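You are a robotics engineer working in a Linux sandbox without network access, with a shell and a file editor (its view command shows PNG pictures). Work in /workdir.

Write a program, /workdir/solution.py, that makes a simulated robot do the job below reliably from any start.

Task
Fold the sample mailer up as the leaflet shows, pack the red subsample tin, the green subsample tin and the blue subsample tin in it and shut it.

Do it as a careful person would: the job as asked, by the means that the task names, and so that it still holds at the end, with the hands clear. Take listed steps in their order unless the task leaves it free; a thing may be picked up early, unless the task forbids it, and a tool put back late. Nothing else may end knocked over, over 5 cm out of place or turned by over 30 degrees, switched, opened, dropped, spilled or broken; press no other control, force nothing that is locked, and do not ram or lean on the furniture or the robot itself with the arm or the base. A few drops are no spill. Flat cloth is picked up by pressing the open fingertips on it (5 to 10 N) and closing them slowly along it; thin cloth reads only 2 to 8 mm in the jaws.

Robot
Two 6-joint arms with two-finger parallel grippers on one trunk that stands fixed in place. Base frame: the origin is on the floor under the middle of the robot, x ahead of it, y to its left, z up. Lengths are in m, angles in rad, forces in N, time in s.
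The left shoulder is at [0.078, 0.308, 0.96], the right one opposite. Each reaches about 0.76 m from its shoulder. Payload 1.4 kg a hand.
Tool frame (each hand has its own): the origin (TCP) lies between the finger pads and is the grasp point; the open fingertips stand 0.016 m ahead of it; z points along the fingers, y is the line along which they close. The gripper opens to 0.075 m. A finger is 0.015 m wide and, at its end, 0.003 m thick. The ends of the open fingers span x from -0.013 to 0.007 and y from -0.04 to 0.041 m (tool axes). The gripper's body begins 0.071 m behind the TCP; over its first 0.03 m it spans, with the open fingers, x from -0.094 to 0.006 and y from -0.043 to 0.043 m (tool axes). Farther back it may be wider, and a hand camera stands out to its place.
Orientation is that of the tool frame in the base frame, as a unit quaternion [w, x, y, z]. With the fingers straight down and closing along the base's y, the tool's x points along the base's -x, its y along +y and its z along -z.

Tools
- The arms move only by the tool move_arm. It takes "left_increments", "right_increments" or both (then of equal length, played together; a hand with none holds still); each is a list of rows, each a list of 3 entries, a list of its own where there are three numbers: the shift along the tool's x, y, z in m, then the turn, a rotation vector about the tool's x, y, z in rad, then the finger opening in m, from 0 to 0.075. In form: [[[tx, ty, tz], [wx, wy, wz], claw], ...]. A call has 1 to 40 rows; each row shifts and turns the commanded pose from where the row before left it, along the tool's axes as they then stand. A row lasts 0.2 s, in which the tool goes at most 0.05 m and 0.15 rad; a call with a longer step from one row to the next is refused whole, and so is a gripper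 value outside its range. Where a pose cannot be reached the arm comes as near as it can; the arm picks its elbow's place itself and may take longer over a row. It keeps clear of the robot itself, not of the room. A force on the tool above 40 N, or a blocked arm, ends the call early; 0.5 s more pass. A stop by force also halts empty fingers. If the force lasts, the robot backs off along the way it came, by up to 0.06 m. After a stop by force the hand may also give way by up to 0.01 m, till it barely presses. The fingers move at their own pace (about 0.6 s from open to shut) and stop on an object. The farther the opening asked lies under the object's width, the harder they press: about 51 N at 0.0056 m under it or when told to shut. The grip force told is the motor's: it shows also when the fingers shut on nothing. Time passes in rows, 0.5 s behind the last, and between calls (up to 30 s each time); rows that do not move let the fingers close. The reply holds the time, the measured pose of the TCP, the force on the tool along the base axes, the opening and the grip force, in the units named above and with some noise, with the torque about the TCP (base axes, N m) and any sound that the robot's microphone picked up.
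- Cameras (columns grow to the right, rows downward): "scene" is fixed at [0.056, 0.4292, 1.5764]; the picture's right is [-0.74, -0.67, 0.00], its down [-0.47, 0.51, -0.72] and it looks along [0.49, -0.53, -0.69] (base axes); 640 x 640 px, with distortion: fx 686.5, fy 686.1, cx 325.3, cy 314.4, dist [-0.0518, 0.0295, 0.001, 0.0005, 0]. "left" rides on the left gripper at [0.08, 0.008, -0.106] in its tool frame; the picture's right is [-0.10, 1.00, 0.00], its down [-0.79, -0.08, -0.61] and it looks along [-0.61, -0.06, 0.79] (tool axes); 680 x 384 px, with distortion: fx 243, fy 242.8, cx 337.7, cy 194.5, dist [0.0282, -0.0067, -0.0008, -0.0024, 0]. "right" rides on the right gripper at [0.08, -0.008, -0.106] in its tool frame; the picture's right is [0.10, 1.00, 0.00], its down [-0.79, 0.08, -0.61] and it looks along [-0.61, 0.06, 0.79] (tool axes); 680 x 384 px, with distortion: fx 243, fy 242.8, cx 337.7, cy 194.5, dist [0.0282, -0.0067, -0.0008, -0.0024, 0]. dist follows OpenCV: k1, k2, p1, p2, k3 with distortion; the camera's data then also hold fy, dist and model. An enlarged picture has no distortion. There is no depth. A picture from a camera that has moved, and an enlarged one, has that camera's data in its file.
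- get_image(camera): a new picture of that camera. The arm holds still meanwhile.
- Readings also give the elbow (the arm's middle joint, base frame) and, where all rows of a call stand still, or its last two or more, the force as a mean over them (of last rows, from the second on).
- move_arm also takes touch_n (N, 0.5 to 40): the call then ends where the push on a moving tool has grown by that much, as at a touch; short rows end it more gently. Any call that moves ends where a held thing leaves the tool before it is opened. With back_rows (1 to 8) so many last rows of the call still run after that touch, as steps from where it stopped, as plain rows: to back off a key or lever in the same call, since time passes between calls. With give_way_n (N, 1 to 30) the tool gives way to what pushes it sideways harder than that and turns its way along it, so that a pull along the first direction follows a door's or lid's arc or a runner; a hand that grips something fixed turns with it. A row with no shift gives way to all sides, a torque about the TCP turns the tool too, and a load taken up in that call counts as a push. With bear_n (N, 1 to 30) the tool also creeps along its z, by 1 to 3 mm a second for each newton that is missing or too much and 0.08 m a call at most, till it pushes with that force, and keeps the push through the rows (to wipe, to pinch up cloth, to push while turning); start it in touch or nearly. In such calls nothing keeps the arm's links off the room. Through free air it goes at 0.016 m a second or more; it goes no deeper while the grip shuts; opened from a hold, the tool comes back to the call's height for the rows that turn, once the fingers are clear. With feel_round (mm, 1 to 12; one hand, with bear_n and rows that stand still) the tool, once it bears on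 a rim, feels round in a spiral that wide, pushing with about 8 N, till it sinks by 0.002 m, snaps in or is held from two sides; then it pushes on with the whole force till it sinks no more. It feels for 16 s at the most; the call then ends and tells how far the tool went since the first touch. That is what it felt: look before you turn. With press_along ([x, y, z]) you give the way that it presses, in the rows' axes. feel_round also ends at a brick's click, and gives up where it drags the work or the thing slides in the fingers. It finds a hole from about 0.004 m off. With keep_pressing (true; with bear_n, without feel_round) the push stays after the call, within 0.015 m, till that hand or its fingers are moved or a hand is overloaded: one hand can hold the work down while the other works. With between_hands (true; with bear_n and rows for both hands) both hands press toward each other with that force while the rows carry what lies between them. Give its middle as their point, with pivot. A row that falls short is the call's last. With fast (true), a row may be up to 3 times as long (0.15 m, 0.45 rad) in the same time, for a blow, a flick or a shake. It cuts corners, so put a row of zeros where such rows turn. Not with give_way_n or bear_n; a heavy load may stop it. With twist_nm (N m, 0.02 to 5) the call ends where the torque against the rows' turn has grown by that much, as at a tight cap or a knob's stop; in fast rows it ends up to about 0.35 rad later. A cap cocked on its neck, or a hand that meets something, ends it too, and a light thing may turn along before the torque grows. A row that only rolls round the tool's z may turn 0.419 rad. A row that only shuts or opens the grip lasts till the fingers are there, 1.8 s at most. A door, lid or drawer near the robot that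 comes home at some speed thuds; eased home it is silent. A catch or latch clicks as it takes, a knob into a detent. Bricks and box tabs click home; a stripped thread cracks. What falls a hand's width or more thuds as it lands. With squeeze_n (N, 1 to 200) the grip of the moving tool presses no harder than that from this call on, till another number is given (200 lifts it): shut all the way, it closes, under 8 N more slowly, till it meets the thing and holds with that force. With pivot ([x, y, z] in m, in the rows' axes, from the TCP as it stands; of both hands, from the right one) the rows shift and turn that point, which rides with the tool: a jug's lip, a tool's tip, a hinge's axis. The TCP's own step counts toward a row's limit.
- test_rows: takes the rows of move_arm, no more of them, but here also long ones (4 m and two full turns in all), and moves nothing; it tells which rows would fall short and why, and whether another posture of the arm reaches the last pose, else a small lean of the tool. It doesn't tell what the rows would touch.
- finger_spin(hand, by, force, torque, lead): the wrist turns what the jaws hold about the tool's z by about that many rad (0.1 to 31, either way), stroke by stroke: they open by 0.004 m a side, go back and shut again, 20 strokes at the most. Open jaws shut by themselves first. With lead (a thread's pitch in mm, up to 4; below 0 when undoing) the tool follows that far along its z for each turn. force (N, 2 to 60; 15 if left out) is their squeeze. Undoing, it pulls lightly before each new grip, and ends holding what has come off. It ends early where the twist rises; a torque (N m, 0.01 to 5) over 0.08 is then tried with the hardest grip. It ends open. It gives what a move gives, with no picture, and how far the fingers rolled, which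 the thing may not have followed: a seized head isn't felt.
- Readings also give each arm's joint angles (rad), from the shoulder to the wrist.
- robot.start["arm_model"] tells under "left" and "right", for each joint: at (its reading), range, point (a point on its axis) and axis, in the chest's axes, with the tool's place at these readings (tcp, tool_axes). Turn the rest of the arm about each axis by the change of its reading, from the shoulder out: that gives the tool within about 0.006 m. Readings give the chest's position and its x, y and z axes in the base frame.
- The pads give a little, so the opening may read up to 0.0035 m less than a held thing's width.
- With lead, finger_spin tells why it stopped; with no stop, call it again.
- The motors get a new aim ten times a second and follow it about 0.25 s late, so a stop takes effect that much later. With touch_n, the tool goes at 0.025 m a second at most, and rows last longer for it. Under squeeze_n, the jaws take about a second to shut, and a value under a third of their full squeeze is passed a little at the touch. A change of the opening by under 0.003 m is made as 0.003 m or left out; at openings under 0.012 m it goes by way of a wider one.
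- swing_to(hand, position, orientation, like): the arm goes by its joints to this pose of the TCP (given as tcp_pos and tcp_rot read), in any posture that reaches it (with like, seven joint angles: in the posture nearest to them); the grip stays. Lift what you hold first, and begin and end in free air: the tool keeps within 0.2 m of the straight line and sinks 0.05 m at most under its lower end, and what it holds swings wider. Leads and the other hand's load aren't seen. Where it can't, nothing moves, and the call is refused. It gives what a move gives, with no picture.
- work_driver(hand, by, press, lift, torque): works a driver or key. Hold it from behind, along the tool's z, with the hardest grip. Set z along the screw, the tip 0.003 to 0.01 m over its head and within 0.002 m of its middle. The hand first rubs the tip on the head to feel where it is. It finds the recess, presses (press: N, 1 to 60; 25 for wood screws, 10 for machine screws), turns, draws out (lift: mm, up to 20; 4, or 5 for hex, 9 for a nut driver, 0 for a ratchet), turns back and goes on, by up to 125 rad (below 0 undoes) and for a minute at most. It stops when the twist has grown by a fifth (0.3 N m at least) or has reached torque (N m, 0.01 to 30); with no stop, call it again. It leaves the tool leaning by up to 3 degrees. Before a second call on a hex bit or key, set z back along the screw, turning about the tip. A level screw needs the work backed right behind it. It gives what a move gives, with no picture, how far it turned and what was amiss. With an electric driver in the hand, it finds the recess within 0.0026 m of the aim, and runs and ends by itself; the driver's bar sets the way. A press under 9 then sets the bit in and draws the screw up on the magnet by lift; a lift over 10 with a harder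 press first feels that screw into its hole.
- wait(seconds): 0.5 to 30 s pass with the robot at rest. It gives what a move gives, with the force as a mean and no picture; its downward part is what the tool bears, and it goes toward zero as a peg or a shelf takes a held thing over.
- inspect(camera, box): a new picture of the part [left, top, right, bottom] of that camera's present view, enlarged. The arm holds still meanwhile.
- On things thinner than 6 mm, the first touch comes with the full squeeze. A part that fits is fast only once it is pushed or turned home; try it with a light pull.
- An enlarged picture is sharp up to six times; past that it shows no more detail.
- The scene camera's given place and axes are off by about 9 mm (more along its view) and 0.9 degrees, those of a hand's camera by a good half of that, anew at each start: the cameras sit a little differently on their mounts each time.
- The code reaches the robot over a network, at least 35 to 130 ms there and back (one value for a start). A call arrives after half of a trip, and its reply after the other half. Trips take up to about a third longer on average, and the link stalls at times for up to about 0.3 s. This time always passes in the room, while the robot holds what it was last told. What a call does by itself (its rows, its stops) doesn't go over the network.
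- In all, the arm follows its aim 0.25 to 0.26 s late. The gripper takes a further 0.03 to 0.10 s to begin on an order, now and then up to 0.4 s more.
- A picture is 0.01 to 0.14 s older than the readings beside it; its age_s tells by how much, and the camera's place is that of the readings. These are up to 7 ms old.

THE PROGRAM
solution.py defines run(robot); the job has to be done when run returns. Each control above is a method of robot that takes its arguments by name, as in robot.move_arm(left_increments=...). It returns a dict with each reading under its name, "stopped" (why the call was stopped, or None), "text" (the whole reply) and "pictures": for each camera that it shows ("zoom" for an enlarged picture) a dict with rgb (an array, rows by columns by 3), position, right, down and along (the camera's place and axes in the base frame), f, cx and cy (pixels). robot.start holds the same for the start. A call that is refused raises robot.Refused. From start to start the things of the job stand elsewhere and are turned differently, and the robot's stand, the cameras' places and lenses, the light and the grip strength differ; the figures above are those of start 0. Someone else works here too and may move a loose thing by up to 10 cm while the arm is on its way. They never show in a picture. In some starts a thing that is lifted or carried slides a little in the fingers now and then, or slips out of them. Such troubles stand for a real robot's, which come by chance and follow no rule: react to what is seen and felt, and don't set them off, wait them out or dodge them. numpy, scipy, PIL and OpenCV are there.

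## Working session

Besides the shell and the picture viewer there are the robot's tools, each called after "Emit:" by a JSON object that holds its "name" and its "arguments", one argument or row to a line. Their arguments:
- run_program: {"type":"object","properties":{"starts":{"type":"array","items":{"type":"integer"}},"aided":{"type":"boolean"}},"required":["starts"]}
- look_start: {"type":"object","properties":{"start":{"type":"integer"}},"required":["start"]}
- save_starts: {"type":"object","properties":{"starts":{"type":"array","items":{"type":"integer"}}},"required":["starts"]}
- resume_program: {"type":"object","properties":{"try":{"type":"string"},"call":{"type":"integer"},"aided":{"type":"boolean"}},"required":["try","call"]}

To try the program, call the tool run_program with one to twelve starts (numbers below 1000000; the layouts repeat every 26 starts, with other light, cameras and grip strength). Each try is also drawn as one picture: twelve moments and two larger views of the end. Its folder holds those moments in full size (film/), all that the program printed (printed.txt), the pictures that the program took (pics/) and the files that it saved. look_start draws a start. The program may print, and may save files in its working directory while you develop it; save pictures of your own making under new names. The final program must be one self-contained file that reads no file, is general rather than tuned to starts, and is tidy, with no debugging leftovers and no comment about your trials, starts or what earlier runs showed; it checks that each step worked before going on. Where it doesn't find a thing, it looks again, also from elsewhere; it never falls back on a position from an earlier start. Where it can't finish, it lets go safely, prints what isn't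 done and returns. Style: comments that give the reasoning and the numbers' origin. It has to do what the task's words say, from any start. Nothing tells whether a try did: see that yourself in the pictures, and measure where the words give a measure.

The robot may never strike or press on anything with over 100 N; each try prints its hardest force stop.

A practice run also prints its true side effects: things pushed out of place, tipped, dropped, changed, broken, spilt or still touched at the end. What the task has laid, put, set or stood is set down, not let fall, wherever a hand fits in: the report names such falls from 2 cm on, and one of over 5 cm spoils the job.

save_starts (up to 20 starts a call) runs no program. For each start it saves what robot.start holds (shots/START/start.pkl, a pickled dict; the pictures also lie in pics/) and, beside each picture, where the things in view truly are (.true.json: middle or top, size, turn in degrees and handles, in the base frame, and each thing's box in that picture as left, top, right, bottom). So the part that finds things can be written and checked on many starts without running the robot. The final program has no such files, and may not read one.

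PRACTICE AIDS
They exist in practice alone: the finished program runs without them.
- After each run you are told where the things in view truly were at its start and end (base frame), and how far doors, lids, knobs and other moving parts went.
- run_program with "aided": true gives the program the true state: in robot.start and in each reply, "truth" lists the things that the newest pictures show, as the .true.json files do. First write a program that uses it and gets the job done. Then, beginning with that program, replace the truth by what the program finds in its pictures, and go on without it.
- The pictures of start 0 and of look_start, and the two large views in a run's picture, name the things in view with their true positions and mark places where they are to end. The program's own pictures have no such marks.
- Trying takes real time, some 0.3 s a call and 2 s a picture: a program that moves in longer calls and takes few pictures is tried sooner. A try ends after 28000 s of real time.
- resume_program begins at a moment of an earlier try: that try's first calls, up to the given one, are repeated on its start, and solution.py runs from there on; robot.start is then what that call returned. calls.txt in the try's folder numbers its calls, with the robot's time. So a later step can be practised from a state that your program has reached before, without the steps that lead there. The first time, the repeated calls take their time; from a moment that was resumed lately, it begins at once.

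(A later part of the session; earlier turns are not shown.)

```bash
cd /workdir && sed -n 520,700p src/e_hands.py; cat src/f_job.py
```

```text
        self.rig.crank(hand, push, first, 56, lead=18, most=2)
        self.rig.move({hand: [push(35, 0), push(10, 0), before]})
        self.look({"lid": -18})

    def crack_wing(self, hand):
        """Pinch a wing and turn it about its crease; it comes to rest at 50 degrees."""
        mailer, side, name = self.hold_wall(OTHER[hand], 90), self.arms[hand].side, f"{hand} wing"

        def pinch(angle, lid, opening=0.0, depth=12):
            bent = mailer.folded({name: angle, "lid": lid})
            z, x = (bent.frame(name)[0] @ way for way in ([-side * cos(20), -sin(20), 0], [side * sin(20), -cos(20), 0]))
            return Aim(bent.on(name, side * (81.7 + depth), 167.4), np.c_[x, np.cross(z, x), z], opening)

        first, lid = max(mailer.angles[name], 6), max(mailer.angles["lid"], -14)
        round_it = pinch(first, lid, 0.045)
        self.rig.travel({hand: round_it.drawn_back(0.06).shifted(0.02 * UP)})
        self.rig.move({hand: [round_it.drawn_back(0.06), round_it]})
        self.rig.jaws(hand, 0.012, 2)
        self.rig.jaws(hand, 0, 4, squeeze_n=200)
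        self.rig.move({hand: [pinch(angle, np.interp(angle, (first, 50), (lid, -4)))
                              for angle in np.linspace(first, 98, 7)[1:]]}, swing=0.08)
        self.robot.wait(seconds=4)
        self.rig.move({hand: [pinch(80, -4), pinch(62, -4)]})
        self.rig.jaws(hand, 0.04, 2)
        self.rig.move({hand: pinch(62, -4, 0.04).drawn_back(0.06)})
        self.rig.travel({hand: pinch(15, -10, 0.056, 75)})
        self.look({name: 52, "lid": mailer.angles["lid"]})

    def fold_wing(self, hand):
        """Push a wing on round, then clamp it against the lid, so that it rests just inside square."""
        mailer, side, name = self.hold_wall(OTHER[hand], 90), self.arms[hand].side, f"{hand} wing"
        first, lid = mailer.angles[name], mailer.angles["lid"]
        axes = rot(mailer.axes[:, 0], -8) @ rot(UP, -side * 12) @ mailer.hand(side * 90, side * 68)
        back = jaw_line(axes, mailer.axes[:, 1])

        def push(angle, effort=1, gap=0):
            bent = mailer.folded({name: angle, "lid": lid + effort * np.interp(angle, (first, first + 15, max(90, first + 20), 120), (0, 4, 0, -4))})
            point = bent.on(name, side * np.interp(angle, (60, 120), (113.7, 117.7)), 165.4,
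                            -1.4 - gap - np.interp(angle, (0, 90), (5, 0)))
            force = effort * np.interp(angle, (first, first + 25), (0.5, 2))
            return Aim(point + 0.028 * back, axes, 0.056, force * bent.normal(name))

        def clamp(depth, opening):
            corner = mailer.on("lid", side * 83, 167.4, -2)
            return Aim(corner + (axes[:, 2] * depth - back * opening / 2) / 1000, axes, opening / 1000)

        near = push(first, 0, 8)
        self.rig.travel({hand: near.drawn_back(0.045).shifted(0.02 * UP)})
        self.rig.move({hand: [near.drawn_back(0.045), near]})
        for start, end in ((first, 95), (95, 128)):
            self.rig.crank(hand, push, start, end, lead=22, most=2.5)
        self.rig.move({hand: [clamp(36, 44), clamp(45, 36), clamp(48, 29)]}, step=0.005, hold=1)
        self.robot.wait(seconds=6)
        self.rig.move({hand: [clamp(45, 44), clamp(25, 58), clamp(-10, 62), clamp(-50, 62)]}, step=0.012)
        self.look({name: 96, "lid": lid})

    def crack_tuck(self, hand):
        """Pinch the tuck flap and turn it about its crease; it comes to rest at 50 degrees."""
        mailer, side = self.hold_wall(OTHER[hand], 90), self.arms[hand].side
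        first, lid = mailer.angles["tuck"], mailer.angles["lid"]

        def pinch(angle, lid, opening=0.0, askew=0):
            axes = rot(mailer.axes[:, 0], angle + lid + askew) @ mailer.hand(side * 90, side * 50)
            return Aim(mailer.folded({"tuck": angle, "lid": lid}).on("tuck", side * 45, 231.2), axes, opening)

        askew = max(0, 6 - first - lid)     # the hand cannot lean as far back as the lid does
        round_it = pinch(first, lid, 0.056, askew)
        self.rig.travel({hand: round_it.drawn_back(0.065).shifted(0.03 * side * mailer.axes[:, 0])})
        self.rig.move({hand: [round_it.drawn_back(0.065), round_it]})
        self.rig.move({hand: pinch(first + askew, lid, 0.012)})
        self.rig.jaws(hand, 0, 4, squeeze_n=200)
        self.rig.move({hand: [pinch(angle, min(lid, 76 - angle)) for angle in np.linspace(first + askew, 96, 7)[1:]]}, swing=0.08)
        self.robot.wait(seconds=4)
        self.rig.move({hand: [pinch(76, lid), pinch(54, lid)]})
        self.rig.jaws(hand, 0.04, 2)
        self.rig.move({hand: pinch(54, lid, 0.04).drawn_back(0.07)})
        self.look({"tuck": 50, "lid": lid})

    def crease_lid(self):
        """Swing the lid nearly shut with a fingertip on the tuck flap; it comes to rest at 36 degrees."""
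        if self.holder:
            self.let_go()
        mailer = self.mailer
        first, tuck = mailer.angles["lid"], mailer.angles["tuck"]

        def push(lid, effort=1, gap=0.0):
            # This close to its crease, the flap bends by only 12 degrees.
            bent = mailer.folded({"lid": lid, "tuck": tuck + effort * np.interp(lid - first, (0, 60), (0, 12))})
            axes = mailer.hand(15, 15, -22)
            force = effort * np.interp(lid - first, (0, 30, 80), (0.2, 1.2, 1.9))
            return touching(bent, "tuck", 10, 228, axes, force, (0, force * np.interp(lid, (0, 80), (-0.3, 0.4)))
                            ).shifted(-gap * bent.normal("tuck"))

        near = push(first, 0, 0.01)
        self.rig.travel({"right": near.shifted(0.04 * UP + 0.13 * mailer.axes[:, 0])})
        self.rig.move({"right": [near.shifted(0.035 * UP), near]})
        self.rig.settle("right")
        self.rig.crank("right", push, first, 63, lead=12, most=1.5)
        self.robot.wait(seconds=6)
        self.rig.move({"right": [push(52, 0.5), push(40, 0), push(28, 0), push(28, 0).shifted(0.03 * UP)]}, step=0.012)
        self.look({"lid": 36, "tuck": tuck})

    def tuck_in(self):
        """Bend the tuck flap with one finger till its edge is behind the front wall; the other finger
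        then takes the lid down. Fingertips slide freely on the card, so nothing here rests on friction."""
        mailer = self.mailer
        back, rest, first = mailer.axes[:, 1], mailer.angles["lid"], mailer.angles["tuck"]

        def fence(u, gap, force=0.0, z=30):
            # The light box would slide, turn or tip, so the flat side of the left fingers lies across its back.
            axes = rot(UP, np.interp(u, (60, 120), (0, 15))) @ mailer.hand(0, -61)
            return Aim(mailer.at(-u, 58.9 + gap, z), axes, 0, -force * back)

        def on_flap(lid, tuck, reach, opening, on_tuck=0.0, on_lid=0.0, gap=0):
            bent, axes = mailer.folded({"lid": lid, "tuck": tuck}), mailer.hand(90, 20, 20 - max(lid, 45))
            return Aim(bent.on("tuck", -32, 209.2 + reach, -1.4 - gap) + jaw_line(axes, back) * opening / 2, axes, opening,
                       on_tuck * bent.normal("tuck") + on_lid * bent.normal("lid"))

        def on_lid(lid, lean, opening, force):
            bent, axes = mailer.folded({"lid": lid}), mailer.hand(90, 20, -lean)
            return Aim(bent.on("lid", -32, 187, -1.4) - jaw_line(axes, back) * opening / 2, axes, opening, force * bent.normal("lid"))

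        way_in = [fence(150, 12, z=70), fence(110, 12, z=50), fence(60, 10, z=38), fence(6, 10)]
        above = on_flap(rest, first, 34, 0.04, gap=30)
        self.rig.travel({"left": way_in[0], "right": above.drawn_back(0.02)})
        self.rig.move({"left": way_in[1:], "right": [above, above, on_flap(rest, first, 34, 0.04, gap=12)]})
        self.rig.settle(*HANDS)
        self.rig.move({"left": [fence(6, 0), fence(6, 0, 0.6)]}, step=0.003)
        # The lid gives by up to 14 degrees; at 48 the flap's edge still passes 25 mm over the front wall.
        # From 105 degrees on the flap fits behind that wall, and its crease takes 0.125 N m.
        high = max(rest + 2, 48)
        path = [on_flap(lid, tuck, *rest_of_row) for lid, tuck, *rest_of_row in (
            (rest, first, 34, 0.04), ((rest + high) / 2, 68, 33, 0.04, 1.4), (high, 80, 31, 0.04, 2.6), (high, 92, 30, 0.04, 3.4),
            (high, 104, 30, 0.036, 3.8), (high, 112, 30, 0.032, 4, 0.8), (high, 117, 31, 0.032, 4, 1.3)) if tuck >= first]
        path += [on_flap(lid, 117, 31, 0.032, 4, 0.65 + 0.05 * (lid - rest)) for lid in (54, 60, 65, 70) if lid > high + 2]
        lag, (left, right) = np.zeros(3), self.arms.values()
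        for aim in path:
            # Where the left fingers have got to tells how far the box has slid.
            slid = back * np.clip((left.tip - left.aim.tip) @ back, -0.012, 0.012)
            self.rig.move({"right": aim.shifted(slid + lag), "left": fence(6, 0, max(0.6, aim.push @ back - 0.5))}, step=0.005)
            lag = np.clip(lag + 0.7 * (aim.tip + slid - right.tip), -0.01, 0.01)
        away = [on_lid(*row).shifted(slid) for row in ((72, 38, 0.036, 2), (74, 24, 0.044, 2), (76, 12, 0.052, 2))]
        self.rig.move({"right": away, "left": [fence(6, 0, 1.5), fence(6, 0, 0.3), fence(6, 8)]}, step=0.005)
        self.rig.move({"left": way_in[-2::-1], "right": away[-1].but(push=(0, 0, 0)).shifted(0.06 * UP)})
        self.look({"lid": 74, "tuck": 102})

    def press_lid(self):
        """Press the lid home and hold it there, so that its crease springs back less."""
        mailer = self.mailer

        def press(lid, force=0.0, gap=0.0):
            bent = mailer.folded({"lid": lid})
            return touching(bent, "lid", 4, 189, mailer.hand(90, 20, -10)).but(push=-force * UP).shifted(gap * UP)

        first = mailer.angles["lid"]
        self.rig.travel({"right": press(first, gap=0.05)})
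        self.rig.move({"right": press(first, gap=0.006)})
        self.rig.settle("right")
        self.rig.move({"right": [press(first, 1), press(max(first, 80), 3), press(90, 5), press(92, 8)]}, step=0.005)
        self.robot.wait(seconds=12)
        self.rig.move({"right": [press(90), press(90, gap=0.01), press(90, gap=0.06)]}, step=0.01)
        self.look({"lid": 90, "tuck": 90})


# ---------------------------------------------------------------- the job

TIN_RADIUS = 0.021
SLOTS = (-45, 0, 45)        # where the tins stand along the box (mm)


def in_work_room(home, point):
    """Whether a tin at this point would be in the way of the flat blank or of a hand working low beside it."""
    u, v, _ = home.flat("base", point)
    return abs(u) < 175 and v < 295 or abs(u) < 205 and v < 230 or abs(u) < 335 and v < 125


class Job(Folder):
    def __init__(self, robot):
        super().__init__(robot)
        self.flat_home = None   # where the blank is to lie
        self.tins = {}          # colour: where it stands
        self.batches = []       # calibration pictures
        self.tuned = False
        self.overview = None    # the first pictures of the table, and how the blank lay in them
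        self.tins_at_first = []

    # -- finding things

    def outlook(self, lean):
        """Take both hands high over their sides of the table, the cameras leaning forward."""
        self.rig.travel({hand: Aim([0.36 + lean / 500, -0.3 * arm.side, TABLE + 0.2], rot("y", -lean) @ DOWN, 0.075)
                         for hand, arm in self.arms.items()}, hold=1)

    def viewpoints(self):
        """Go through the places from which the hands see the table, one at each turn."""
        for go in (lambda: self.stand_back(*HANDS), lambda: self.outlook(0), lambda: self.outlook(25)):
            go()
            yield

    def survey(self):
        """Find the blank, calibrate the arms roughly against it, and choose where to fold it."""
        sights = [self.see(hand) for hand in HANDS]
        for _ in self.viewpoints():
            sights += [self.see(hand) for hand in HANDS]
            self.mailer = find_flat([sight.evidence for sight in sights], self.home, 0.3, 180)
            if self.mailer:
                break
        else:
            raise Trouble("the flat mailer is not seen")
        self.calibrate(4)
        for sight in sights:
            sight.update()
        self.overview = [sight.evidence for sight in sights + self.batches[-1]["sights"]], self.mailer
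        self.find_tins()
        self.tins_at_first = list(self.tins.values())
        self.edge = front_edge(self.overview[0])
        # The arms work best on a mailer 0.42 m out, but its base has to lie on the table.
        self.home = Mailer([max(0.42, self.edge + 0.058), -0.03, TABLE], -96 if self.edge < 0.36 else -92)
        # While it is flat, it may have to stay nearer, for the leaflet. And a finger that closes on
        # the front wall's edge must not catch the table's edge just before it.
        for nearer in (0, -10, 10, 20, 30, 40, 45):
            self.flat_home = Mailer(self.home.centre - [nearer / 1000, 0, 0], self.home.yaw)
            if (not -0.008 < self.flat_home.at(35, -109.3, 0)[0] - self.edge < 0.022
                    and all(self.bare(self.flat_home.at(u, v, 0), 0.018) for u, v in ((-62, 250), (0, 254), (62, 250)))):
                break

    def bare(self, spot, radius):
        """Whether the table is free here of all but the blank and the tins."""
        evidence, blank = self.overview

        def covered(points):
            flat = blank.flat("base", points)
            return np.any([within(outline, flat, -9) for *_, outline in PANELS.values()]
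                          + [np.linalg.norm(points - tin, axis=-1) < 0.045 for tin in self.tins_at_first], 0)

        return is_bare(evidence, spot, radius, covered)

    def calibrate(self, count):
        """Calibrate both arms from pictures of the flat blank, so many for each hand."""
        blank, batch = self.mailer, dict(centre=self.mailer.centre, yaw=self.mailer.yaw, sights=[])

        def take(hand):
            sight = self.see(hand)
            seen = measure_against_blank(sight, blank, find_flat([sight.evidence], blank, 0.1, 15) or blank)
            batch["sights"] += [sight] * (seen is not None)
            return seen

        def from_stations():
            self.rig.travel({hand: self.station(hand) for hand in HANDS}, hold=4)     # a picture is older than its readings
            return [take(hand) for hand in HANDS]

        before = from_stations()
        for hand, arm in self.arms.items():
            taken = [sight.q for past in self.batches for sight in past["sights"] if sight.arm is arm]
            self.rig.travel({OTHER[hand]: Aim([0.32, 0.36 * arm.side, 0.92], DOWN, 0.0)})
            for aim in calibration_aims(arm, blank.at(*MIDDLE), count, taken, 0.06):
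                self.rig.travel({hand: aim}, hold=4)
                take(hand)
        moved = [np.linalg.norm(a - b) for a, b in zip(before, from_stations()) if a is not None and b is not None]
        if min(moved, default=1) > 0.005 or any(sum(sight.arm is arm for sight in batch["sights"]) < count
                                                for arm in self.arms.values()):
            raise Trouble("the blank did not lie still to be measured")
        self.batches.append(batch)
        calibrate(self.arms, self.batches)
        for batch in self.batches:      # a sound picture misses by 2 of its spreads at most
            batch["sights"] = [sight for sight in batch["sights"] if sight.miss < 5]
        calibrate(self.arms, self.batches)
        self.mailer = Mailer(batch["centre"], batch["yaw"])
        self.grey = {hand: table_tint([sight.view for sight in batch["sights"] if sight.arm.hand == hand]) for hand in HANDS}

    def tune(self):
        self.calibrate(6)
        self.tuned = True
        self.find_tins()

    def tin_at(self, colour, hand, guess):
        """Where a tin stands, if an enlarged picture shows it near the guess. A true ring scores 0.8 and more."""
        point, plain = tin_near(self.see(hand, round_tin(guess)).evidence, colour, guess)
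        return point if plain > 0.62 else None

    def find_tins(self, colours=COLOURS):
        """Try every patch of a tin's colour, those seen from nearest first."""
        missing = list(colours)
        for _ in self.viewpoints():
            sights = [self.see(hand) for hand in HANDS]
            for colour in list(missing):
                guesses = [(sight, guess) for sight in sights for guess in tin_guesses(sight.evidence, colour)[:3]]
                for sight, guess in sorted(guesses, key=lambda pair: np.linalg.norm(pair[0].view.place - pair[1])):
                    point = self.tin_at(colour, sight.arm.hand, guess)
                    if point is not None:
                        self.tins[colour] = point
                        missing.remove(colour)
                        break
            if not missing:
                return
        raise Trouble(f"the {missing[0]} tin is not seen")

    # -- setting out

    def way_home(self):
        """The poses through which the blank is slid. A long turn is made near the table's edge, clear of the leaflet."""
        if abs(wrap(self.flat_home.yaw - self.mailer.yaw)) < 25:
            return [self.flat_home]
        middle = np.r_[self.edge + 0.15, self.flat_home.at(*MIDDLE)[1:]]
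        ends = [Mailer(middle - rot("z", yaw) @ MIDDLE / 1000, yaw) for yaw in (self.mailer.yaw, self.flat_home.yaw)]
        return ends[int(np.linalg.norm(self.mailer.at(*MIDDLE) - middle) < 0.03):] + [self.flat_home]

    def at_home(self):
        u, v, _ = self.flat_home.flat("base", self.mailer.centre)
        return abs(u) < 15 and abs(v) < 7 and abs(wrap(self.mailer.yaw - self.flat_home.yaw)) < 2.5

    def slide_home(self):
        for _ in range(4):
            if not self.at_home():
                self.slide(self.way_home()[0])

    def in_the_way(self, point):
        poses = [self.mailer] + self.way_home()
        swept = np.concatenate([a.toward(b, share).corners() for a, b in zip(poses, poses[1:])
                                for share in np.linspace(0, 1, 12)])
        hull = cv2.convexHull((swept[:, :2] * 1000).astype(np.float32))
        return in_work_room(self.home, point) or cv2.pointPolygonTest(hull, tuple(point[:2] * 1000), True) > -36

    # -- tins

    def hand_for(self, point):
        return "left" if point[1] > self.home.centre[1] else "right"

    def tin_grip(self, hand, point, least=6):
        """The aim that grips a tin, leaning toward the shoulder no more than the reach asks for, and that lean."""
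        arm = self.arms[hand]
        for lean in range(least, 47, 4):    # at more than 46 degrees the camera would meet the table
            axes = arm.leaning_back(point, lean)
            grip = Aim(np.r_[point[:2], TABLE + 0.01] + 0.003 * axes[:, 2], axes, 0.072)
            if arm.reaches([grip.shifted(0.04 * UP), grip]):
                return grip, lean
        return None, 90

    def draw_in(self, colour, hand):
        """Drag a tin that stands too far to be gripped, with the shut fingertips on its lid and the camera aside."""
        arm, point = self.arms[hand], self.tins[colour]
        inward = (arm.foot - point) * [1, 1, 0]
        way = inward * (1 - 0.635 / np.linalg.norm(inward))
        for lean, short in ((46, 0), (52, 0), (58, 0), (58, 0.006), (64, 0.006), (64, 0.012), (70, 0.014)):
            touch = Aim(point + short * unit(inward) + (TIN_TOP + 0.002) * UP,
                        arm.leaning_back(point, lean) @ rot("z", -arm.side * 90), 0)
            above = touch.shifted(0.025 * UP + 0.02 * unit(inward))
            if arm.reaches([above, touch], 0.045):
                break
        else:
            raise Trouble(f"the {colour} tin stands out of reach")
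        self.rig.travel({hand: above.shifted(0.03 * UP + way)})
        self.rig.move({hand: [above, touch.shifted(0.006 * UP)]})
        self.rig.settle(hand)
        self.rig.move({hand: [touch, touch.but(push=-5 * UP), touch.shifted(way).but(push=-5 * UP + 3 * unit(way))]}, step=0.008)
        self.rig.move({hand: [touch.shifted(way), touch.shifted(way + 0.04 * UP)]})
        self.find_tins([colour])

    def pick_tin(self, colour, least_lean=6):
        """Grip a tin. It may have been moved, so the hand looks again from just above it."""
        for _ in range(6):
            point = self.tins[colour]
            hand = self.hand_for(point)
            arm, (grip, lean) = self.arms[hand], self.tin_grip(hand, point, least_lean)
            self.stand_back(OTHER[hand])
            if grip is None:
                self.draw_in(colour, hand)
                continue
            self.rig.travel({hand: grip.shifted(0.04 * UP)})
            self.rig.settle(hand)
            seen = self.tin_at(colour, hand, point)
            if seen is None:
                self.find_tins([colour])
                continue
            self.tins[colour] = seen
            if np.linalg.norm(seen - point) < 0.012:
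                break
        else:
            raise Trouble(f"the {colour} tin does not stay where it was seen")
        grip = grip.shifted(self.tins[colour] - point)
        self.rig.move({hand: [grip.shifted(0.025 * UP), grip]}, step=0.015)
        self.rig.settle(hand)
        self.rig.jaws(hand, 0.046, 1)
        self.rig.jaws(hand, 0, 4, squeeze_n=30)
        if not 0.036 < arm.width < 0.045:
            raise Trouble(f"the {colour} tin is not in the fingers")
        return hand, grip.but(opening=0), lean

    def spare_spot(self, colour):
        """The nearest bare spot of the table that is out of the way and in easy reach."""
        point = self.tins[colour]
        hand = self.hand_for(point)
        spots = [np.array([x, y, TABLE]) for x in np.arange(self.edge + 0.06, 0.66, 0.02)
                 for y in np.arange(-0.52, 0.37, 0.02)]
        for spot in sorted(spots, key=lambda spot: np.linalg.norm(spot - point)):
            if (self.hand_for(spot) == hand and np.linalg.norm((spot - self.arms[hand].foot)[:2]) < 0.56
                    and all(np.linalg.norm(spot - tin) > 0.085 for other, tin in self.tins.items() if other != colour)
                    and not any(self.in_the_way(spot + [dx, dy, 0]) for dx in (-0.01, 0.01) for dy in (-0.01, 0.01))
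                    and self.bare(spot, 0.045)):
                return spot
        raise Trouble(f"there is no room to put the {colour} tin aside")

    def well_placed(self, colour):
        point = self.tins[colour]
        return not self.in_the_way(point) and self.tin_grip(self.hand_for(point), point)[1] <= 26

    def put_aside(self, colour):
        spot = self.spare_spot(colour)
        hand, grip, lean = self.pick_tin(colour, self.tin_grip(self.hand_for(spot), spot)[1])
        down = Aim(grip.tip + spot - self.tins[colour], self.arms[hand].leaning_back(spot, lean), 0)
        self.rig.move({hand: [grip.shifted(0.028 * UP), down.shifted(0.028 * UP)]})
        self.rig.move({hand: [down.shifted(0.008 * UP), down]}, step=0.005)
        self.rig.jaws(hand, 0.06, 2, squeeze_n=200)
        self.rig.move({hand: down.but(opening=0.065).shifted(0.045 * UP)})
        self.tins[colour] = spot
        self.find_tins([colour])

    def packed(self, colour):
        u, v, _ = self.mailer.flat("base", self.tins[colour])
        return abs(u) < 70 and abs(v) < 36

    def pack(self, colour):
        """Set a tin down in the box, in the free slot farthest from the hand."""
        if self.holder:
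            self.let_go()
        point = self.tins[colour]
        if self.tin_grip(self.hand_for(point), point)[1] > 26:
            self.put_aside(colour)
        hand, grip, lean = self.pick_tin(colour)
        mailer, side = self.look(stay=[hand]), self.arms[hand].side
        inside = [mailer.flat("base", self.tins[other])[0] for other in self.tins if self.packed(other)]
        slot = max(SLOTS[::-side], key=lambda u: min([abs(u - other) for other in inside] + [43]))
        axes = mailer.hand(side * 90, side * lean)

        def over(u, v, z, opening=0.0):
            return Aim(mailer.at(u, v, z + 10) + 0.003 * axes[:, 2], axes, opening)

        # Round the lid's wing before the hand turns, and low for as long as can be, lest the tin slip out.
        u, v, _ = mailer.flat("base", grip.tip)
        way = [mailer.at(side * max(side * u, 225), v, 42), mailer.at(side * 225, -30, 42)]
        self.rig.move({hand: [grip.shifted(0.032 * UP), *(Aim(tip, self.arms[hand].leaning_back(tip, lean), 0) for tip in way),
                              over(side * 190, -25, 45), over(side * 150, -20, 80), over(slot, -10, 74)]})
        self.rig.move({hand: over(slot, -4, 45)})
        self.rig.settle(hand)
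        self.rig.move({hand: [over(slot, 0, 12), over(slot, 0, 3.5)]}, step=0.012)
        self.rig.jaws(hand, 0.047, 2, squeeze_n=200)
        self.rig.move({hand: [over(slot, 0, 30, 0.047), over(slot, -10, 74, 0.047), over(side * 190, -25, 95, 0.05)]})
        self.tins[colour] = mailer.at(slot, 0, 0)
        self.look()
        self.find_tins([colour])

    # -- the whole job

    def stages(self):
        """Per stage its steps: what is to be done, whether it is, and the move that does it."""
        def past(name, degrees):
            return lambda: self.mailer.angles[name] >= degrees

        def step(what, done, move, *arguments):
            return what, done, lambda: move(*arguments)

        def tipped(hand):
            return lambda: self.mailer.rolled(hand) >= 7

        def side_steps(hand):
            def rolled():
                return hand in self.latched
            return [step(f"raise the {hand} side wall", lambda: rolled() or past(f"{hand} outer", 38)(), self.raise_side, hand),
                    step("stand the back wall up", lambda: self.latched or past("back", 81)(), self.poke_back, hand),
                    step(f"roll the {hand} inner wall down till it clicks", rolled, self.roll_side, hand)]

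        def wing_steps(hand):
            return [step(f"crease the {hand} wing", past(f"{hand} wing", 40), self.crack_wing, hand),
                    step(f"fold the {hand} wing in", past(f"{hand} wing", 91), self.fold_wing, hand)]

        def ear_steps(hand):
            return [step(f"fold the {hand} {wall} ear in", past(f"{hand} {wall} ear", 68), self.fold_ear, hand, wall)
                    for wall in ("back", "front")]

        def aside_steps():
            return [step(f"put the {colour} tin aside", lambda colour=colour: self.well_placed(colour), self.put_aside, colour)
                    for colour in COLOURS]

        return [
            [step("find the mailer and the tins", lambda: self.edge is not None, self.survey)],
            aside_steps() + [step("slide the blank within reach", self.at_home, self.slide_home),
                             step("calibrate the arms", lambda: self.tuned, self.tune)],
            [step(f"crease the {hand} side flap", tipped(hand), self.pry_side, hand) for hand in HANDS],
            [step("crease the front wall", past("front", 4), self.pry_front),
             step("crease the back wall", past("back", 20), self.crack_back),
             step("raise the front wall", past("front", 40), self.raise_front),
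             step("raise the back wall", past("back", 78), self.raise_back)],
            ear_steps("right"), ear_steps("left"), side_steps("left"), side_steps("right"),
            [step("open the lid wide", lambda: self.mailer.angles["lid"] < -10, self.bend_lid_back, "right")],
            [step(f"pack the {colour} tin", lambda colour=colour: self.packed(colour), self.pack, colour)
             for colour in COLOURS],
            wing_steps("right"), wing_steps("left"),
            [step("fold the tuck flap", past("tuck", 40), self.crack_tuck, "left"),
             step("crease the lid", past("lid", 26), self.crease_lid),
             step("put the tuck flap inside the front wall", past("tuck", 80), self.tuck_in),
             step("press the lid shut", past("lid", 87), self.press_lid)]]

    def work_through(self, steps):
        """Do the first step that is not done, and look again, till all are done."""
        tries = {}
        while True:
            what, _, move = next((step for step in steps if not step[1]()), (None,) * 3)
            if what is None:
                return
            tries[what] = tries.get(what, 0) + 1
            if tries[what] > 4:
                raise Trouble(f"cannot {what}")
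            self.attempt(what, move)

    def attempt(self, what, move):
        try:
            move()
        except Trouble:
            self.recover()

    def recover(self):
        self.back_off()
        if self.edge is not None:
            self.look()
```

```bash
cd /workdir && cat src/dev.py; cat src/c_mailer.py; cat last.sh; cat mock.py
```

```text
import pickle, json, os, glob, time, traceback, sys
MOCK=os.getcwd().startswith('/tmp/mock')
def log(*a):
    with open('log.txt','a') as f: print(*a,file=f)
def things(rep):
    t=rep.get('truth') or []
    return t if isinstance(t, list) else t['things']
SHORT={'fw':'front','bw':'back','l':'lid','tf':'tuck'}
for _h in HANDS: SHORT.update({_h[0]+k:_h+' '+v for k,v in dict(fe='front ear',be='back ear',ow='outer',wt='top',iw='inner',lw='wing').items()})
LONG={v:k for k,v in SHORT.items()}
def truth_mailer(ts):
    T={t['name']:t for t in ts}
    if 'sample mailer' not in T: return None
    t=T['sample mailer']; c=np.array(t['centre']); yaw=t['yaw']; ys=[]
    for n,x in T.items():
        if n.endswith(('outer wall','front wall','back wall')):
            a=x['axis']; ys.append(math.degrees(math.atan2(a[1],a[0])))
    if ys: yaw=yaw+np.clip(np.mean([(y-yaw+45)%90-45 for y in ys]),-.5,.5)
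    c[2]=TABLE
    return c,yaw,t.get('tilt') or 0
def truth_angles(ts): return {SHORT[''.join(w[0] for w in t['name'].split()[2:])]:t['now'] for t in ts if 'now' in t and t['name'].startswith('sample mailer')}
class Counter:
    LIM=32
    def __init__(s,robot,n=0): s._r=robot; s.n=n; s.start=robot.start; s.Refused=robot.Refused; s.shots=[]; s.pics=0; s.last=robot.start; s.clock=0
    def __getattr__(s,name):
        f=getattr(s._r,name)
        def call(**kw):
            s.n+=1; r=s.last=f(**kw); s.clock=r.get('time',s.clock)
            if name=='wait' and 'steady_sight' in [f.name for f in traceback.extract_stack()]: log('   sway')
            if name in('inspect','get_image'): s.shots=s.shots[-1:]+[r]; s.pics+=1
            if r.get('heard'): log('  SOUND',s.n,str(r['heard'])[:60])
            if r.get('stopped'): log('  STOP',s.n,r['stopped'].replace('stopped in ','').replace('the force on the tool passed its limit','force')[:45])
            for h in HANDS:
                F=np.array(r.get(h+'_ft_force',[0]))
                if name=='move_arm' and np.linalg.norm(F)>Counter.LIM: log('   F',s.n,h[0],np.round(F).astype(int))
            for key in r:
                if "out of reach" in key: log("  FAR",s.n,key[:200],str(r[key])[:200])
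                if not key.startswith(("left","right","stopped","text","time","chest","heard","truth","pictures","arm_model","taken","stops so far")) and "times;" not in key: log("  KEY",s.n,key[:60],str(r[key])[:100])
            return r
        return call
class Halt(Exception): pass
EDGES=[.385,.34,.29,.29,.24,.29,.335,.29,.29,.34,.29,.29,.24,.24,.34,.29,.29,.39,.29,.29,.245,.295,.24,.24,.34,.34]
MOVES=[]
_send=Rig.send; _move=Rig.move
def _logged(self,paths,**kw):
    q0={h:self.arms[h].q.copy() for h in paths}; r=_move(self,paths,**kw)
    if not MOCK:
        st=[f.name for f in traceback.extract_stack()][-3:-1]
        for h in paths:
            A=self.arms[h]; MOVES.append(dict(h=h,call=self.robot.n,by=st,kw=kw,q0=q0[h],q=A.q,err=A.q_read-A.q,lead=A.lead,play=A.play,tip=A.tip-A.aim.tip,push=A.aim.push,extra=A.extra,stop=r,at=A.aim.tip,F=A.force))
    return r
Rig.move=_logged
class Dev(Job):
    STRICT=False; VISION=False
    def setup(s):
        s.data=[]; s.shift=(np.zeros(3),np.zeros(3),0.0); s.stage=0; s.what=''; s.said={}; s.saves=0
        ts=things(s.robot.start); s.n=s.layout=None; s.aided=bool(ts)
        if ts:
            c=truth_mailer(ts)[0]
            s.layout=min(range(26),key=lambda n:np.linalg.norm(np.array(json.load(open(f'/workdir/shots/{n}/pics/000_scene.true.json'))['things'][0]['centre'])-c))
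            tins=[np.array(t['centre']) for t in ts if 'tin' in t['name']]; s.true_tins={c:np.r_[p[:2],TABLE] for c,p in zip(COLOURS,tins)}
    def mine(s,p): a,b,d=s.shift; return rot('z',d)@(np.array(p)-a)+b
    def true_now(s,views,guess):
        ts=[t for v in views for t in v.truth]; tm=truth_mailer(ts); ang=truth_angles(ts)
        m=Mailer(s.mine(tm[0]),tm[1]+s.shift[2],{**guess.angles,**ang}) if tm else guess.folded(ang)
        if 'back' not in ang and 'lid' in ang:
            t=next(t for t in ts if t['name']=='sample mailer lid'); p=m.flat('base',s.mine(t['pivot']))
            ang['back']=math.degrees(math.atan2(p[2],p[1]-51.5)); m=m.folded(ang)
        return m,ang,tm
    def record(s,kind,views,**kw):
        if MOCK: return
        s.data.append(dict(kind=kind,what=s.what,call=s.robot.n,views=[(v.index,v.place,v.axes) for v in views],hands={h:(A.tip,A.axes,A.width) for h,A in s.arms.items()},holder=s.holder,latched=set(s.latched),**kw)); pickle.dump(s.data,open('data.pkl','wb'))
    def see(s,hand,points=None):
        x=super().see(hand,points); x.view.index=s.robot.pics-1; x.view.truth=things(s.robot.last); x.evidence.hand=hand; return x
    def measure(s,guess,expected):
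        if MOCK:
            s.robot.pics+=2
            class F: x=0; mailer=lambda x:guess
            return F
        t=time.time(); n=s.robot.n; fit=super().measure(guess,expected); m=fit.mailer(fit.x); views=[x.view for x in fit.evidence]; pack=lambda m:(m.centre,m.yaw,m.angles); ag=fit.agreement(); bad=''
        if s.aided:
            T,ang,tm=s.true_now(views,m); s.record('look',views,guess=pack(guess),expected=expected,truth=pack(T),seen=list(ang),posed=tm is not None,tilt=tm and tm[2])
            p=T.flat('base',m.centre); bad=' '.join(f'{LONG[k]}!{v:.0f}' for k,v in ang.items() if abs(v-m.angles[k])>7 and k in fit.names)+(f' !{p[0]:.0f},{p[1]:.0f}' if np.abs(p[:2]).max()>4.5 else '')+(f" t{tm[2]}" if tm and tm[2] and tm[2]>2 else '')
        else: s.record('look',views,guess=pack(guess),expected=expected,truth=pack(m),seen=[],posed=False,tilt=0)
        h=s.flat_home if s.stage<4 and s.flat_home else s.home; d=h.flat('base',m.centre); ch={k:v for k,v in m.angles.items() if abs(v-s.said.get(k,0))>4.5 or k in expected}; s.said.update(ch)
        log(f"   {s.robot.n} M{d[0]:.0f},{d[1]:.0f},{wrap(m.yaw-h.yaw):.0f}",' '.join(f'{LONG[k]}={v:.0f}' for k,v in ch.items()),bad,f'ag{ag:.2f}'*int(ag<.8),'WIDE'*(s.robot.n>n+2))
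        return fit
    def survey(s):
        if not MOCK:
            super().survey(); log(f'   edge {s.edge:.3f} near {1000*(s.home.centre-s.flat_home.centre)[0]:.0f} blank',np.round(s.mailer.centre[:2],2),round(s.mailer.yaw)); return
        T=Mailer(*truth_mailer(things(s.robot.start))[:2]); G=globals(); G['find_flat']=lambda *a:T; G['front_edge']=lambda e:EDGES[s.layout]; super().survey()
    def calibrate(s,count):
        if MOCK:
            for hand,arm in s.arms.items():
                s.rig.travel({OTHER[hand]: Aim([0.32, 0.36 * arm.side, 0.92], DOWN, 0.0)})
                aims=calibration_aims(arm,s.mailer.at(*MIDDLE),count,[],0.06) if s.robot._r.full else []
                if s.robot._r.full and len(aims)<count: print('few aims',hand,len(aims))
                for aim in aims: s.rig.travel({hand:aim})
            s.batches.append(dict(sights=[])); s.stand_back(*HANDS); return
        super().calibrate(count); b=s.batches[-1]; txt=''
        if s.aided:
            tm=truth_mailer([t for x in b['sights'] for t in x.view.truth]); s.shift=(tm[0],b['centre'],wrap(b['yaw']-tm[1])); txt=f"{np.round((b['centre']-tm[0])[:2]*1000)} {s.shift[2]:.1f}"
        log('   cal',txt,len(b['sights']),'/',2*count+4,'miss',f"{max(x.miss for x in b['sights']):.1f}")
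        s.record('cal',[x.view for x in b['sights']],truth=(b['centre'],b['yaw']))
    def bare(s,spot,radius):
        return spot[0]+radius<{13:.645,20:.665,4:.685,12:.68,22:.67,23:.68}.get(s.layout,1) if MOCK else super().bare(spot,radius)
    def find_tins(s,colours=COLOURS):
        if MOCK: s.stand_back(*HANDS); s.tins={**s.true_tins,**s.tins}; return
        n=s.robot.n; old=dict(s.tins); super().find_tins(colours)
        log(f'   tins({s.robot.n-n})',*[c[0]+(str(np.round((s.tins[c]-old[c])[:2]*1000).astype(int)) if c in old else str(np.round(s.tins[c][:2],2))) for c in colours])
    def draw_in(s,colour,hand):
        log('   draw',colour); super().draw_in(colour,hand)
        if MOCK: f=s.arms[hand].foot; p=s.tins[colour]; s.tins[colour]=np.r_[f[:2]+0.635*unit((p-f)[:2]),TABLE]
    def tin_at(s,colour,hand,guess):
        if MOCK: return guess
        p=super().tin_at(colour,hand,guess)
        if p is None: log('   no',colour,s.robot.n)
        return p
    def shot(s,camera):
        v=View(s.robot.get_image(camera=camera)['pictures'][camera]); v.truth=things(s.robot.last); return v
    def peek(s,camera='scene'):
        s.mailer=s.true_now([s.shot(camera)],s.mailer)[0]; return s.mailer
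    def trace(s,first=0,last=9999,cams=('scene','left','right')):
        move=s.rig.move; s.count=0; s.tm=s.mailer
        def traced(paths,**kw):
            r=move(paths,**kw); s.count+=1
            if first<=s.count<=last:
                m,ang,tm=s.true_now([s.shot(c) for c in cams],s.tm); d=s.mailer.flat('base',m.centre); ch={k:v for k,v in ang.items() if abs(v-s.tm.angles[k])>1.5}; s.tm=m
                log(f"#{s.count} L{traceback.extract_stack()[-2].name[:5]}",*[h[0]+str(np.round(s.mailer.axes.T@(s.arms[h].tip-s.arms[h].aim.tip)*1000).astype(int)).replace('  ',' ') for h in paths],f"M{d[0]:.0f},{d[1]:.0f},{wrap(m.yaw-s.mailer.yaw):.0f}"+(f" t{tm[2]}" if tm and tm[2] else ''),' '.join(f'{LONG[k]}={v:.0f}' for k,v in ch.items()))
            return r
        s.rig.move=traced; return s
    def save(s):
        if MOCK: return ''
        s.saves+=1; d={k:v for k,v in vars(s).items() if k not in('robot','rig','arms','data','batches','tm','overview')}
        for k in('home','flat_home','mailer'): d[k]=d[k] and (d[k].centre,d[k].yaw,d[k].angles)
        if s.overview and not os.path.exists('overview.pkl'): pickle.dump(([(x.view.picture,x.view.place,x.view.axes,x.free,x.hand) for x in s.overview[0]],(s.overview[1].centre,s.overview[1].yaw)),open('overview.pkl','wb'))
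        d['batches']=[dict(b,sights=[{**{k:v for k,v in vars(x).items() if k not in('arm','view','evidence')},'hand':x.arm.hand} for x in b['sights']]) for b in s.batches]
        pickle.dump(dict(job=d,calls=s.robot.n,clicks=s.rig.clicks,start={k:v for k,v in s.robot.start.items()},arms={h:{**vars(A),'aim':vars(A.aim)} for h,A in s.arms.items()}) if s.saves==1 or 1 else 0,open(f'state_{s.robot.n}.pkl','wb'))
    def attempt(s,what,move):
        s.save(); s.what=what; log(f"{s.robot.n} {what}")
        if MOCK: print(what) if s.robot._r.verbose else None
        try: move()
        except Trouble as e:
            where=[f.name for f in traceback.extract_tb(e.__traceback__)][2:]
            log('  TROUBLE',s.robot.n,str(e)[:45],'/'.join(where))
            if MOCK: raise
            if s.STRICT:
                s.edge and s.look(stay=HANDS); raise Halt
            s.recover()
    def go(s,last=99):
        t=time.time()
        try:
            for s.stage,steps in list(enumerate(s.stages()))[s.stage:last+1]: s.work_through(steps)
            s.save(); log('DONE')
        except Halt: pass
        except Trouble as e:
            log('GIVEN UP',e)
            if MOCK: raise
        except Exception:
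            log('CRASH',repr(sys.exc_info()[1])[:200],[(f.name,f.lineno) for f in traceback.extract_tb(sys.exc_info()[2])[-3:]])
            if MOCK: raise
        pickle.dump(MOVES,open('moves.pkl','wb'))
        log('calls',s.robot.n,'pics',s.robot.pics,'time',round(s.robot.clock),'real',round(time.time()-t))
def begin(robot):
    Counter.now=Counter(robot); job=Dev(Counter.now); job.setup(); return job
def resume(robot,run,call=None):
    fs=glob.glob(f'/workdir/runs/{run}*/state_{call or "*"}.pkl')
    ds=(pickle.load(open(f,'rb')) for f in fs); here=np.r_[robot.start['left_tcp_pos'],robot.start['right_tcp_pos']]
    d=min(ds,key=lambda d:np.linalg.norm(np.r_[d['arms']['left']['read_pose'][0],d['arms']['right']['read_pose'][0]]-here))
    Counter.now=r=Counter(robot,d['calls']); r.start=d['start']; s=Dev(r); s.data=[]; vars(s).update(d['job']); s.rig.clicks=d['clicks']
    for k in('home','flat_home','mailer'): setattr(s,k,getattr(s,k) and Mailer(*getattr(s,k)))
    for h,v in d['arms'].items(): vars(s.arms[h]).update(v); s.arms[h].aim=Aim(**v['aim'])
    for b in s.batches:
        for i,x in enumerate(b['sights']):
            y=b['sights'][i]=Sight.__new__(Sight); vars(y).update(x); y.arm=s.arms[x['hand']]; y.view=View(d['start']['pictures']['left'])
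    s.aided=bool(things(robot.start)); s.grey=d['job'].get('grey',s.grey)
    for f in glob.glob(f'/workdir/runs/{run}*/overview.pkl')[:1]: s.overview=load_overview(f,s.grey)
    return s
def load_overview(f,grey):
    xs,b=pickle.load(open(f,'rb')); E=[]
    for pic,place,axes,free,hand in xs:
        V=View(pic); V.place,V.axes=place,axes; E.append(Evidence(V,grey[hand],[])); E[-1].free=free; E[-1].hand=hand
    return E,Mailer(*b)


# ---------------------------------------------------------------- the mailer

def mirrored(half):
    return half + [(-u, v) for u, v in reversed(half)]


EAR = [(90, 54.5), (132.5, 54.5), (136.7, 58.5), (136.7, 91.5), (112.5, 105.7), (90, 107.3)]

# The blank as measured flat (mm): u runs along the front wall, v toward the lid.
# Each panel: its parent, the way it extends from its crease, the crease's place that way, its outline.
PANELS = {
    "base": (None, (0, 0), 0, mirrored([(93.2, -51.5), (93.2, 51.5)])),
    "front": ("base", (0, -1), 51.5, mirrored([(90, -109.3), (90, -51.5)])),
    "back": ("base", (0, 1), 51.5, mirrored([(90, 51.5), (90, 109.4)])),
    "lid": ("back", (0, 1), 109.4, mirrored([(81.7, 109.4), (81.7, 209.2)])),
    "tuck": ("lid", (0, 1), 209.2, mirrored([(76.7, 209.2), (76.7, 238), (73.8, 249), (65.7, 257), (55, 260)])),
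}
for _hand, _side in (("right", 1), ("left", -1)):
    for _name, _parent, _crease, _outline in (
            ("front ear", "front", 90, [(u, -v) for u, v in reversed(EAR)]),
            ("back ear", "back", 90, EAR),
            ("outer", "base", 93.2, [(93.2, -51.5), (101, -52.7), (151.3, -52.7), (151.3, 52.7), (101, 52.7), (93.2, 51.5)]),
            ("top", f"{_hand} outer", 151.3, [(151.3, -48.5), (158, -48.3), (158, 48.3), (151.3, 48.5)]),
            ("inner", f"{_hand} top", 158, [(158, -48.3), (213.7, -46), (213.7, 46), (158, 48.3)]),
            ("wing", "lid", 81.7, [(81.7, 111.5), (92, 114), (106.4, 123.6), (115.4, 132.1), (130.2, 154.2),
                                   (130.2, 185.7), (81.7, 202)])):
        PANELS[f"{_hand} {_name}"] = (_parent, (_side, 0), _crease, [(_side * u, v) for u, v in _outline[::_side]])


MIDDLE = np.array([0, 48, 0])       # the flat blank turns in the least room about this point (mm)


def within(outline, points, margin=0.0):
    """Which points (mm) lie in a convex, anticlockwise outline, at least margin from its edge."""
    corners = np.array(outline, float)
    along = unit(np.roll(corners, -1, 0) - corners)
    offset = points[..., None, :2] - corners
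    return (along[:, 0] * offset[..., 1] - along[:, 1] * offset[..., 0]).min(-1) > margin


class Mailer:
    """The mailer's pose on the table and the angle of each crease (degrees, 0 is flat)."""

    def __init__(self, centre, yaw, angles=()):
        self.centre, self.yaw = np.array(centre, float), yaw
        self.angles = {**dict.fromkeys(PANELS, 0.0), **dict(angles)}
        self.axes = rot("z", yaw)
        self.frames = {}

    def folded(self, angles):
        return Mailer(self.centre, self.yaw, {**self.angles, **angles})

    def placed(self, other):
        """The same folds where the other one stands."""
        return Mailer(other.centre, other.yaw, self.angles)

    def toward(self, other, share):
        """Part of the way to another pose, turning about the flat blank's middle."""
        yaw = self.yaw + share * wrap(other.yaw - self.yaw)
        middle = self.at(*MIDDLE) + share * (other.at(*MIDDLE) - self.at(*MIDDLE))
        return Mailer(middle - rot("z", yaw) @ MIDDLE / 1000, yaw, self.angles)

    def corners(self):
        return np.array([self.on(name, *corner) for name in PANELS for corner in PANELS[name][3]])

    def rolled(self, hand):
        """The angle through which a side's inner wall has gone in all."""
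        return sum(self.angles[f"{hand} {part}"] for part in ("outer", "top", "inner"))

    def at(self, u, v, z):
        """A point given in mm from the middle of the base, z from the table."""
        return self.centre + self.axes @ [u, v, z] / 1000

    def frame(self, name):
        """Axes and origin that take a panel's flat coordinates to where it now is."""
        if name not in self.frames:
            parent, way, crease, _ = PANELS[name]
            if parent is None:
                self.frames[name] = self.axes, self.centre + UP * CARD / 2
            else:
                axes, origin = self.frame(parent)
                way = np.array([*way, 0.0])
                fold = rot(np.cross(way, UP), self.angles[name])
                self.frames[name] = axes @ fold, origin + axes @ (way - fold @ way) * crease / 1000
        return self.frames[name]

    def on(self, name, u, v, z=0.0):
        """A point of a panel; z (mm) counts from the card's middle toward the box's inside."""
        axes, origin = self.frame(name)
        return origin + axes @ [u, v, z] / 1000

    def flat(self, name, points):
        """Points in a panel's flat coordinates (mm)."""
        axes, origin = self.frame(name)
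        return (points - origin) @ axes * 1000

    def normal(self, name):
        """The way in which a panel folds further."""
        return self.frame(name)[0][:, 2]

    def hand(self, spin=0, lean_u=0, lean_v=0):
        """Tool axes. Unspun, the camera is toward the front wall and the jaws close along u;
        spun by 90 it is toward +u. The hand's body then leans toward +u and toward +v."""
        return self.axes @ rot("x", -lean_v) @ rot("y", lean_u) @ rot("z", spin + 90) @ DOWN


def finger_edges(opening=0.0, length=50):
    """Points on the outer edges of both fingers, from the point between the tips, in tool axes (m)."""
    back = np.arange(0, length + 1, 1.0)
    thick = np.interp(back, (0, 20, 40, 55), (2.5, 7, 12.5, 22)) + opening * 500
    wide = np.interp(back, (0, 40, 60), (-6, -40, -94))
    return np.concatenate([np.c_[x + 0 * back, side * thick, -back] for x in (6, wide) for side in (1, -1)]) / 1000


def touching(mailer, name, u, v, axes, force=0.0, drag=(0, 0), also=()):
    """The aim at which shut fingers, their tip behind (u, v), just bear on a panel's outer face."""
    frame = mailer.frame(name)[0]
    tip = mailer.on(name, u, v)
    points = mailer.flat(name, tip + finger_edges() @ axes.T)
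    over = np.any([within(PANELS[panel][3], points) for panel in (name, *also)], 0)
    return Aim(tip - frame[:, 2] * (points[over, 2].max() / 1000 + CARD / 2), axes, 0.0, frame @ [*drag, force])
# last.sh [run] : compact logs
n=${1:-$(ls -d runs/* | sort | tail -1 | cut -d_ -f1 | cut -d/ -f2)}; for d in runs/${n}_*; do echo "== $d"; cat $d/log.txt 2>/dev/null | tr '\n' '~' | sed 's/~   */ | /g; s/a held thing[^|~]*/held-left/g' | tr '~' '\n' | cut -c1-${2:-330} | tail -${3:-100}; done
"""python3 mock.py starts [opts]: v verbose, c clearances, f full calibration aims, x=..,y=..,w=.. home"""
import sys,pickle,json,os,copy,traceback
src=open('solution.py').read(); geo=open('geo.py').read(); os.makedirs('/tmp/mock',exist_ok=True); os.chdir('/tmp/mock'); G={}; exec(compile(src,'solution.py','exec'),G); exec(geo,G)
import numpy as np
from scipy.spatial.transform import Rotation as Rot
from scipy.spatial import cKDTree
opt=dict((a.split('=')+[1])[:2] for a in sys.argv[2:])
G['log']=lambda *a:None
class Mock:
    class Refused(Exception): pass
    def __init__(s,n):
        s.start=pickle.load(open(f'/workdir/shots/{n}/start.pkl','rb')); s.verbose='v' in opt; s.full='f' in opt
        s.start['truth']=json.load(open(f'/workdir/shots/{n}/pics/000_scene.true.json'))['things']; s.start['pictures']['zoom']=s.start['pictures']['left']
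        s.K={h:G['Arm'](s.start,h) for h in ('left','right')}; s.q={h:s.K[h].zero.copy() for h in s.K}; s.qc=copy.deepcopy(s.q)
        s.cmd={h:(np.array(s.start[h+'_tcp_pos']),s.K[h].read_pose[1]) for h in s.K}; s.rep=dict(s.start); s.n=0; s.t=0; s.rows=0
    def move_arm(s,**kw):
        s.n+=1; s.rep=dict(s.rep); name=[f.name for f in traceback.extract_stack()]
        for h in s.K:
            rows=kw.get(h+'_increments')
            if not rows: continue
            p,R=s.cmd[h]
            for t,w,g in rows:
                assert np.linalg.norm(t)<=0.05 and np.linalg.norm(w)<=0.15
                p=p+R@t; R=R@Rot.from_rotvec(w).as_matrix()
            s.q[h]=job.arms[h].q.copy()
            s.cmd[h]=(p,R); a,A=s.K[h].chain(s.q[h])[:2]
            s.rep[h+'_tcp_pos']=a.tolist(); s.rep[h+'_tcp_rot']=Rot.from_matrix(A).as_quat()[[3,0,1,2]].tolist(); s.rep[h+'_gripper_width']=0.041 if 'pick_tin' in name and g==0 else g
            s.rep[h+'_joint angles']=np.insert(s.q[h],2,0).tolist(); n=len(rows)
        s.rep['heard']='click' if 'latch' in name else None
        s.t+=n*0.2+0.6; s.rep['time']=s.t; s.rows+=n
        return s.rep
    def wait(s,seconds): s.t+=seconds; return s.rep
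    def inspect(s,camera,box): return dict(pictures={'zoom':s.start['pictures'][camera]},truth=s.start['truth'])
    def get_image(s,camera): return dict(pictures={camera:s.start['pictures'][camera]},truth=s.start['truth'])
found={}; LOW=[]; last={}
def note(key,val,txt):
    if key not in found or val<found[key][0]: found[key]=(val,txt)
_cf=G['Arm'].command_for; _fold=G['Mailer'].folded; _init=G['Aim'].__init__
def command_for(arm,aim):
    r=_cf(arm,aim); st=[f.name for f in traceback.extract_stack()]; fn=[n for n in st[st.index('attempt')+2:] if n not in('move','_logged','command_for','<lambda>','<dictcomp>')] if 'attempt' in st else ['?']
    where=st[st.index('attempt')+2][:10]+'>'+'/'.join(fn[-2:])+':'+arm.hand[0]
    if arm.leant>1: note((where,'lean'),-arm.leant,f'{arm.leant:.0f}')
    if 'c' in opt and job.mailer is not None:
        C=G['arm_cloud'](arm,arm.q+arm.bend(arm.q),aim.opening); al=np.concatenate(list(C.values())); last[arm.hand]=al[::2]
        if al[:,1].max()>0.42: note((where,'ymax'),-al[:,1].max(),f'{al[:,1].max():.3f}')
        sh=np.linalg.norm(np.maximum(0,np.c_[al[:,0]-0.165,al[:,2]-0.855,0.78-al[:,2]]),axis=1).min()*1000
        if sh<20: note((where,'shelf'),sh,f'{sh:.0f}')
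        if job.stage>=2 and job.stage!=9: LOW.append(job.home.flat('base',al[al[:,2]<0.74+0.026]))
        if len(last)==2:
            d=cKDTree(last['left']).query(last['right'],distance_upper_bound=0.04)[0].min()*1000
            if d<30: note((where,'LR'),d,f'{d:.0f}')
        if 'pack' in st and 'travel' not in fn:
            for n in G['PANELS']:
                d=G['pdist'](job.mailer,n,al)
                if d<10 and n!='base': note((where,n),d,f'{d:.0f}')
        if 'travel' in fn:
            m=TRUE.get('m') or job.mailer
            for n in G['PANELS']:
                d=G['pdist'](m,n,al)
                if d<10: note((where,n),d,f'{d:.0f}')
            z=(al[:,2].min()-0.74)*1000
            if z<26: note((where,'table'),z,f'{z:.0f}')
    return r
G['Arm'].command_for=command_for; TRUE={}
_look=G['Folder'].look
def look(s,expected=(),stay=()):
    TRUE['m']=s.mailer.folded(dict(expected)); r=_look(s,expected,stay); TRUE.clear(); return r
G['Folder'].look=look
_survey=G['Job'].survey
def survey(s):
    _survey(s); h=s.home
    s.home=G['Mailer']([float(opt.get('x',h.centre[0])),float(opt.get('y',h.centre[1])),0.74],float(opt.get('w',h.yaw)))
    if 'x' in opt or 'y' in opt or 'w' in opt: s.flat_home=s.home
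G['Job'].survey=survey
for n in (range(26) if sys.argv[1]=='all' else sys.argv[1].split(',')):
    m=Mock(int(n)); job=G['begin'](m); found.clear()
    try: job.go(int(opt.get('last',99))); print(n,'ok calls',job.robot.n,'time',round(m.t),'rows',m.rows,'pics',job.robot.pics)
    except G['Trouble'] as e: print(n,job.what,':',e,[f.name for f in traceback.extract_tb(e.__traceback__)][5:])
    by={}
    for (w,k),(v,t) in found.items(): by.setdefault(w,[]).append(f'{k} {t}')
    for w,l in by.items(): print('   ',w,', '.join(l))
if LOW: pickle.dump(np.concatenate(LOW),open('/tmp/low.pkl','wb'))
```

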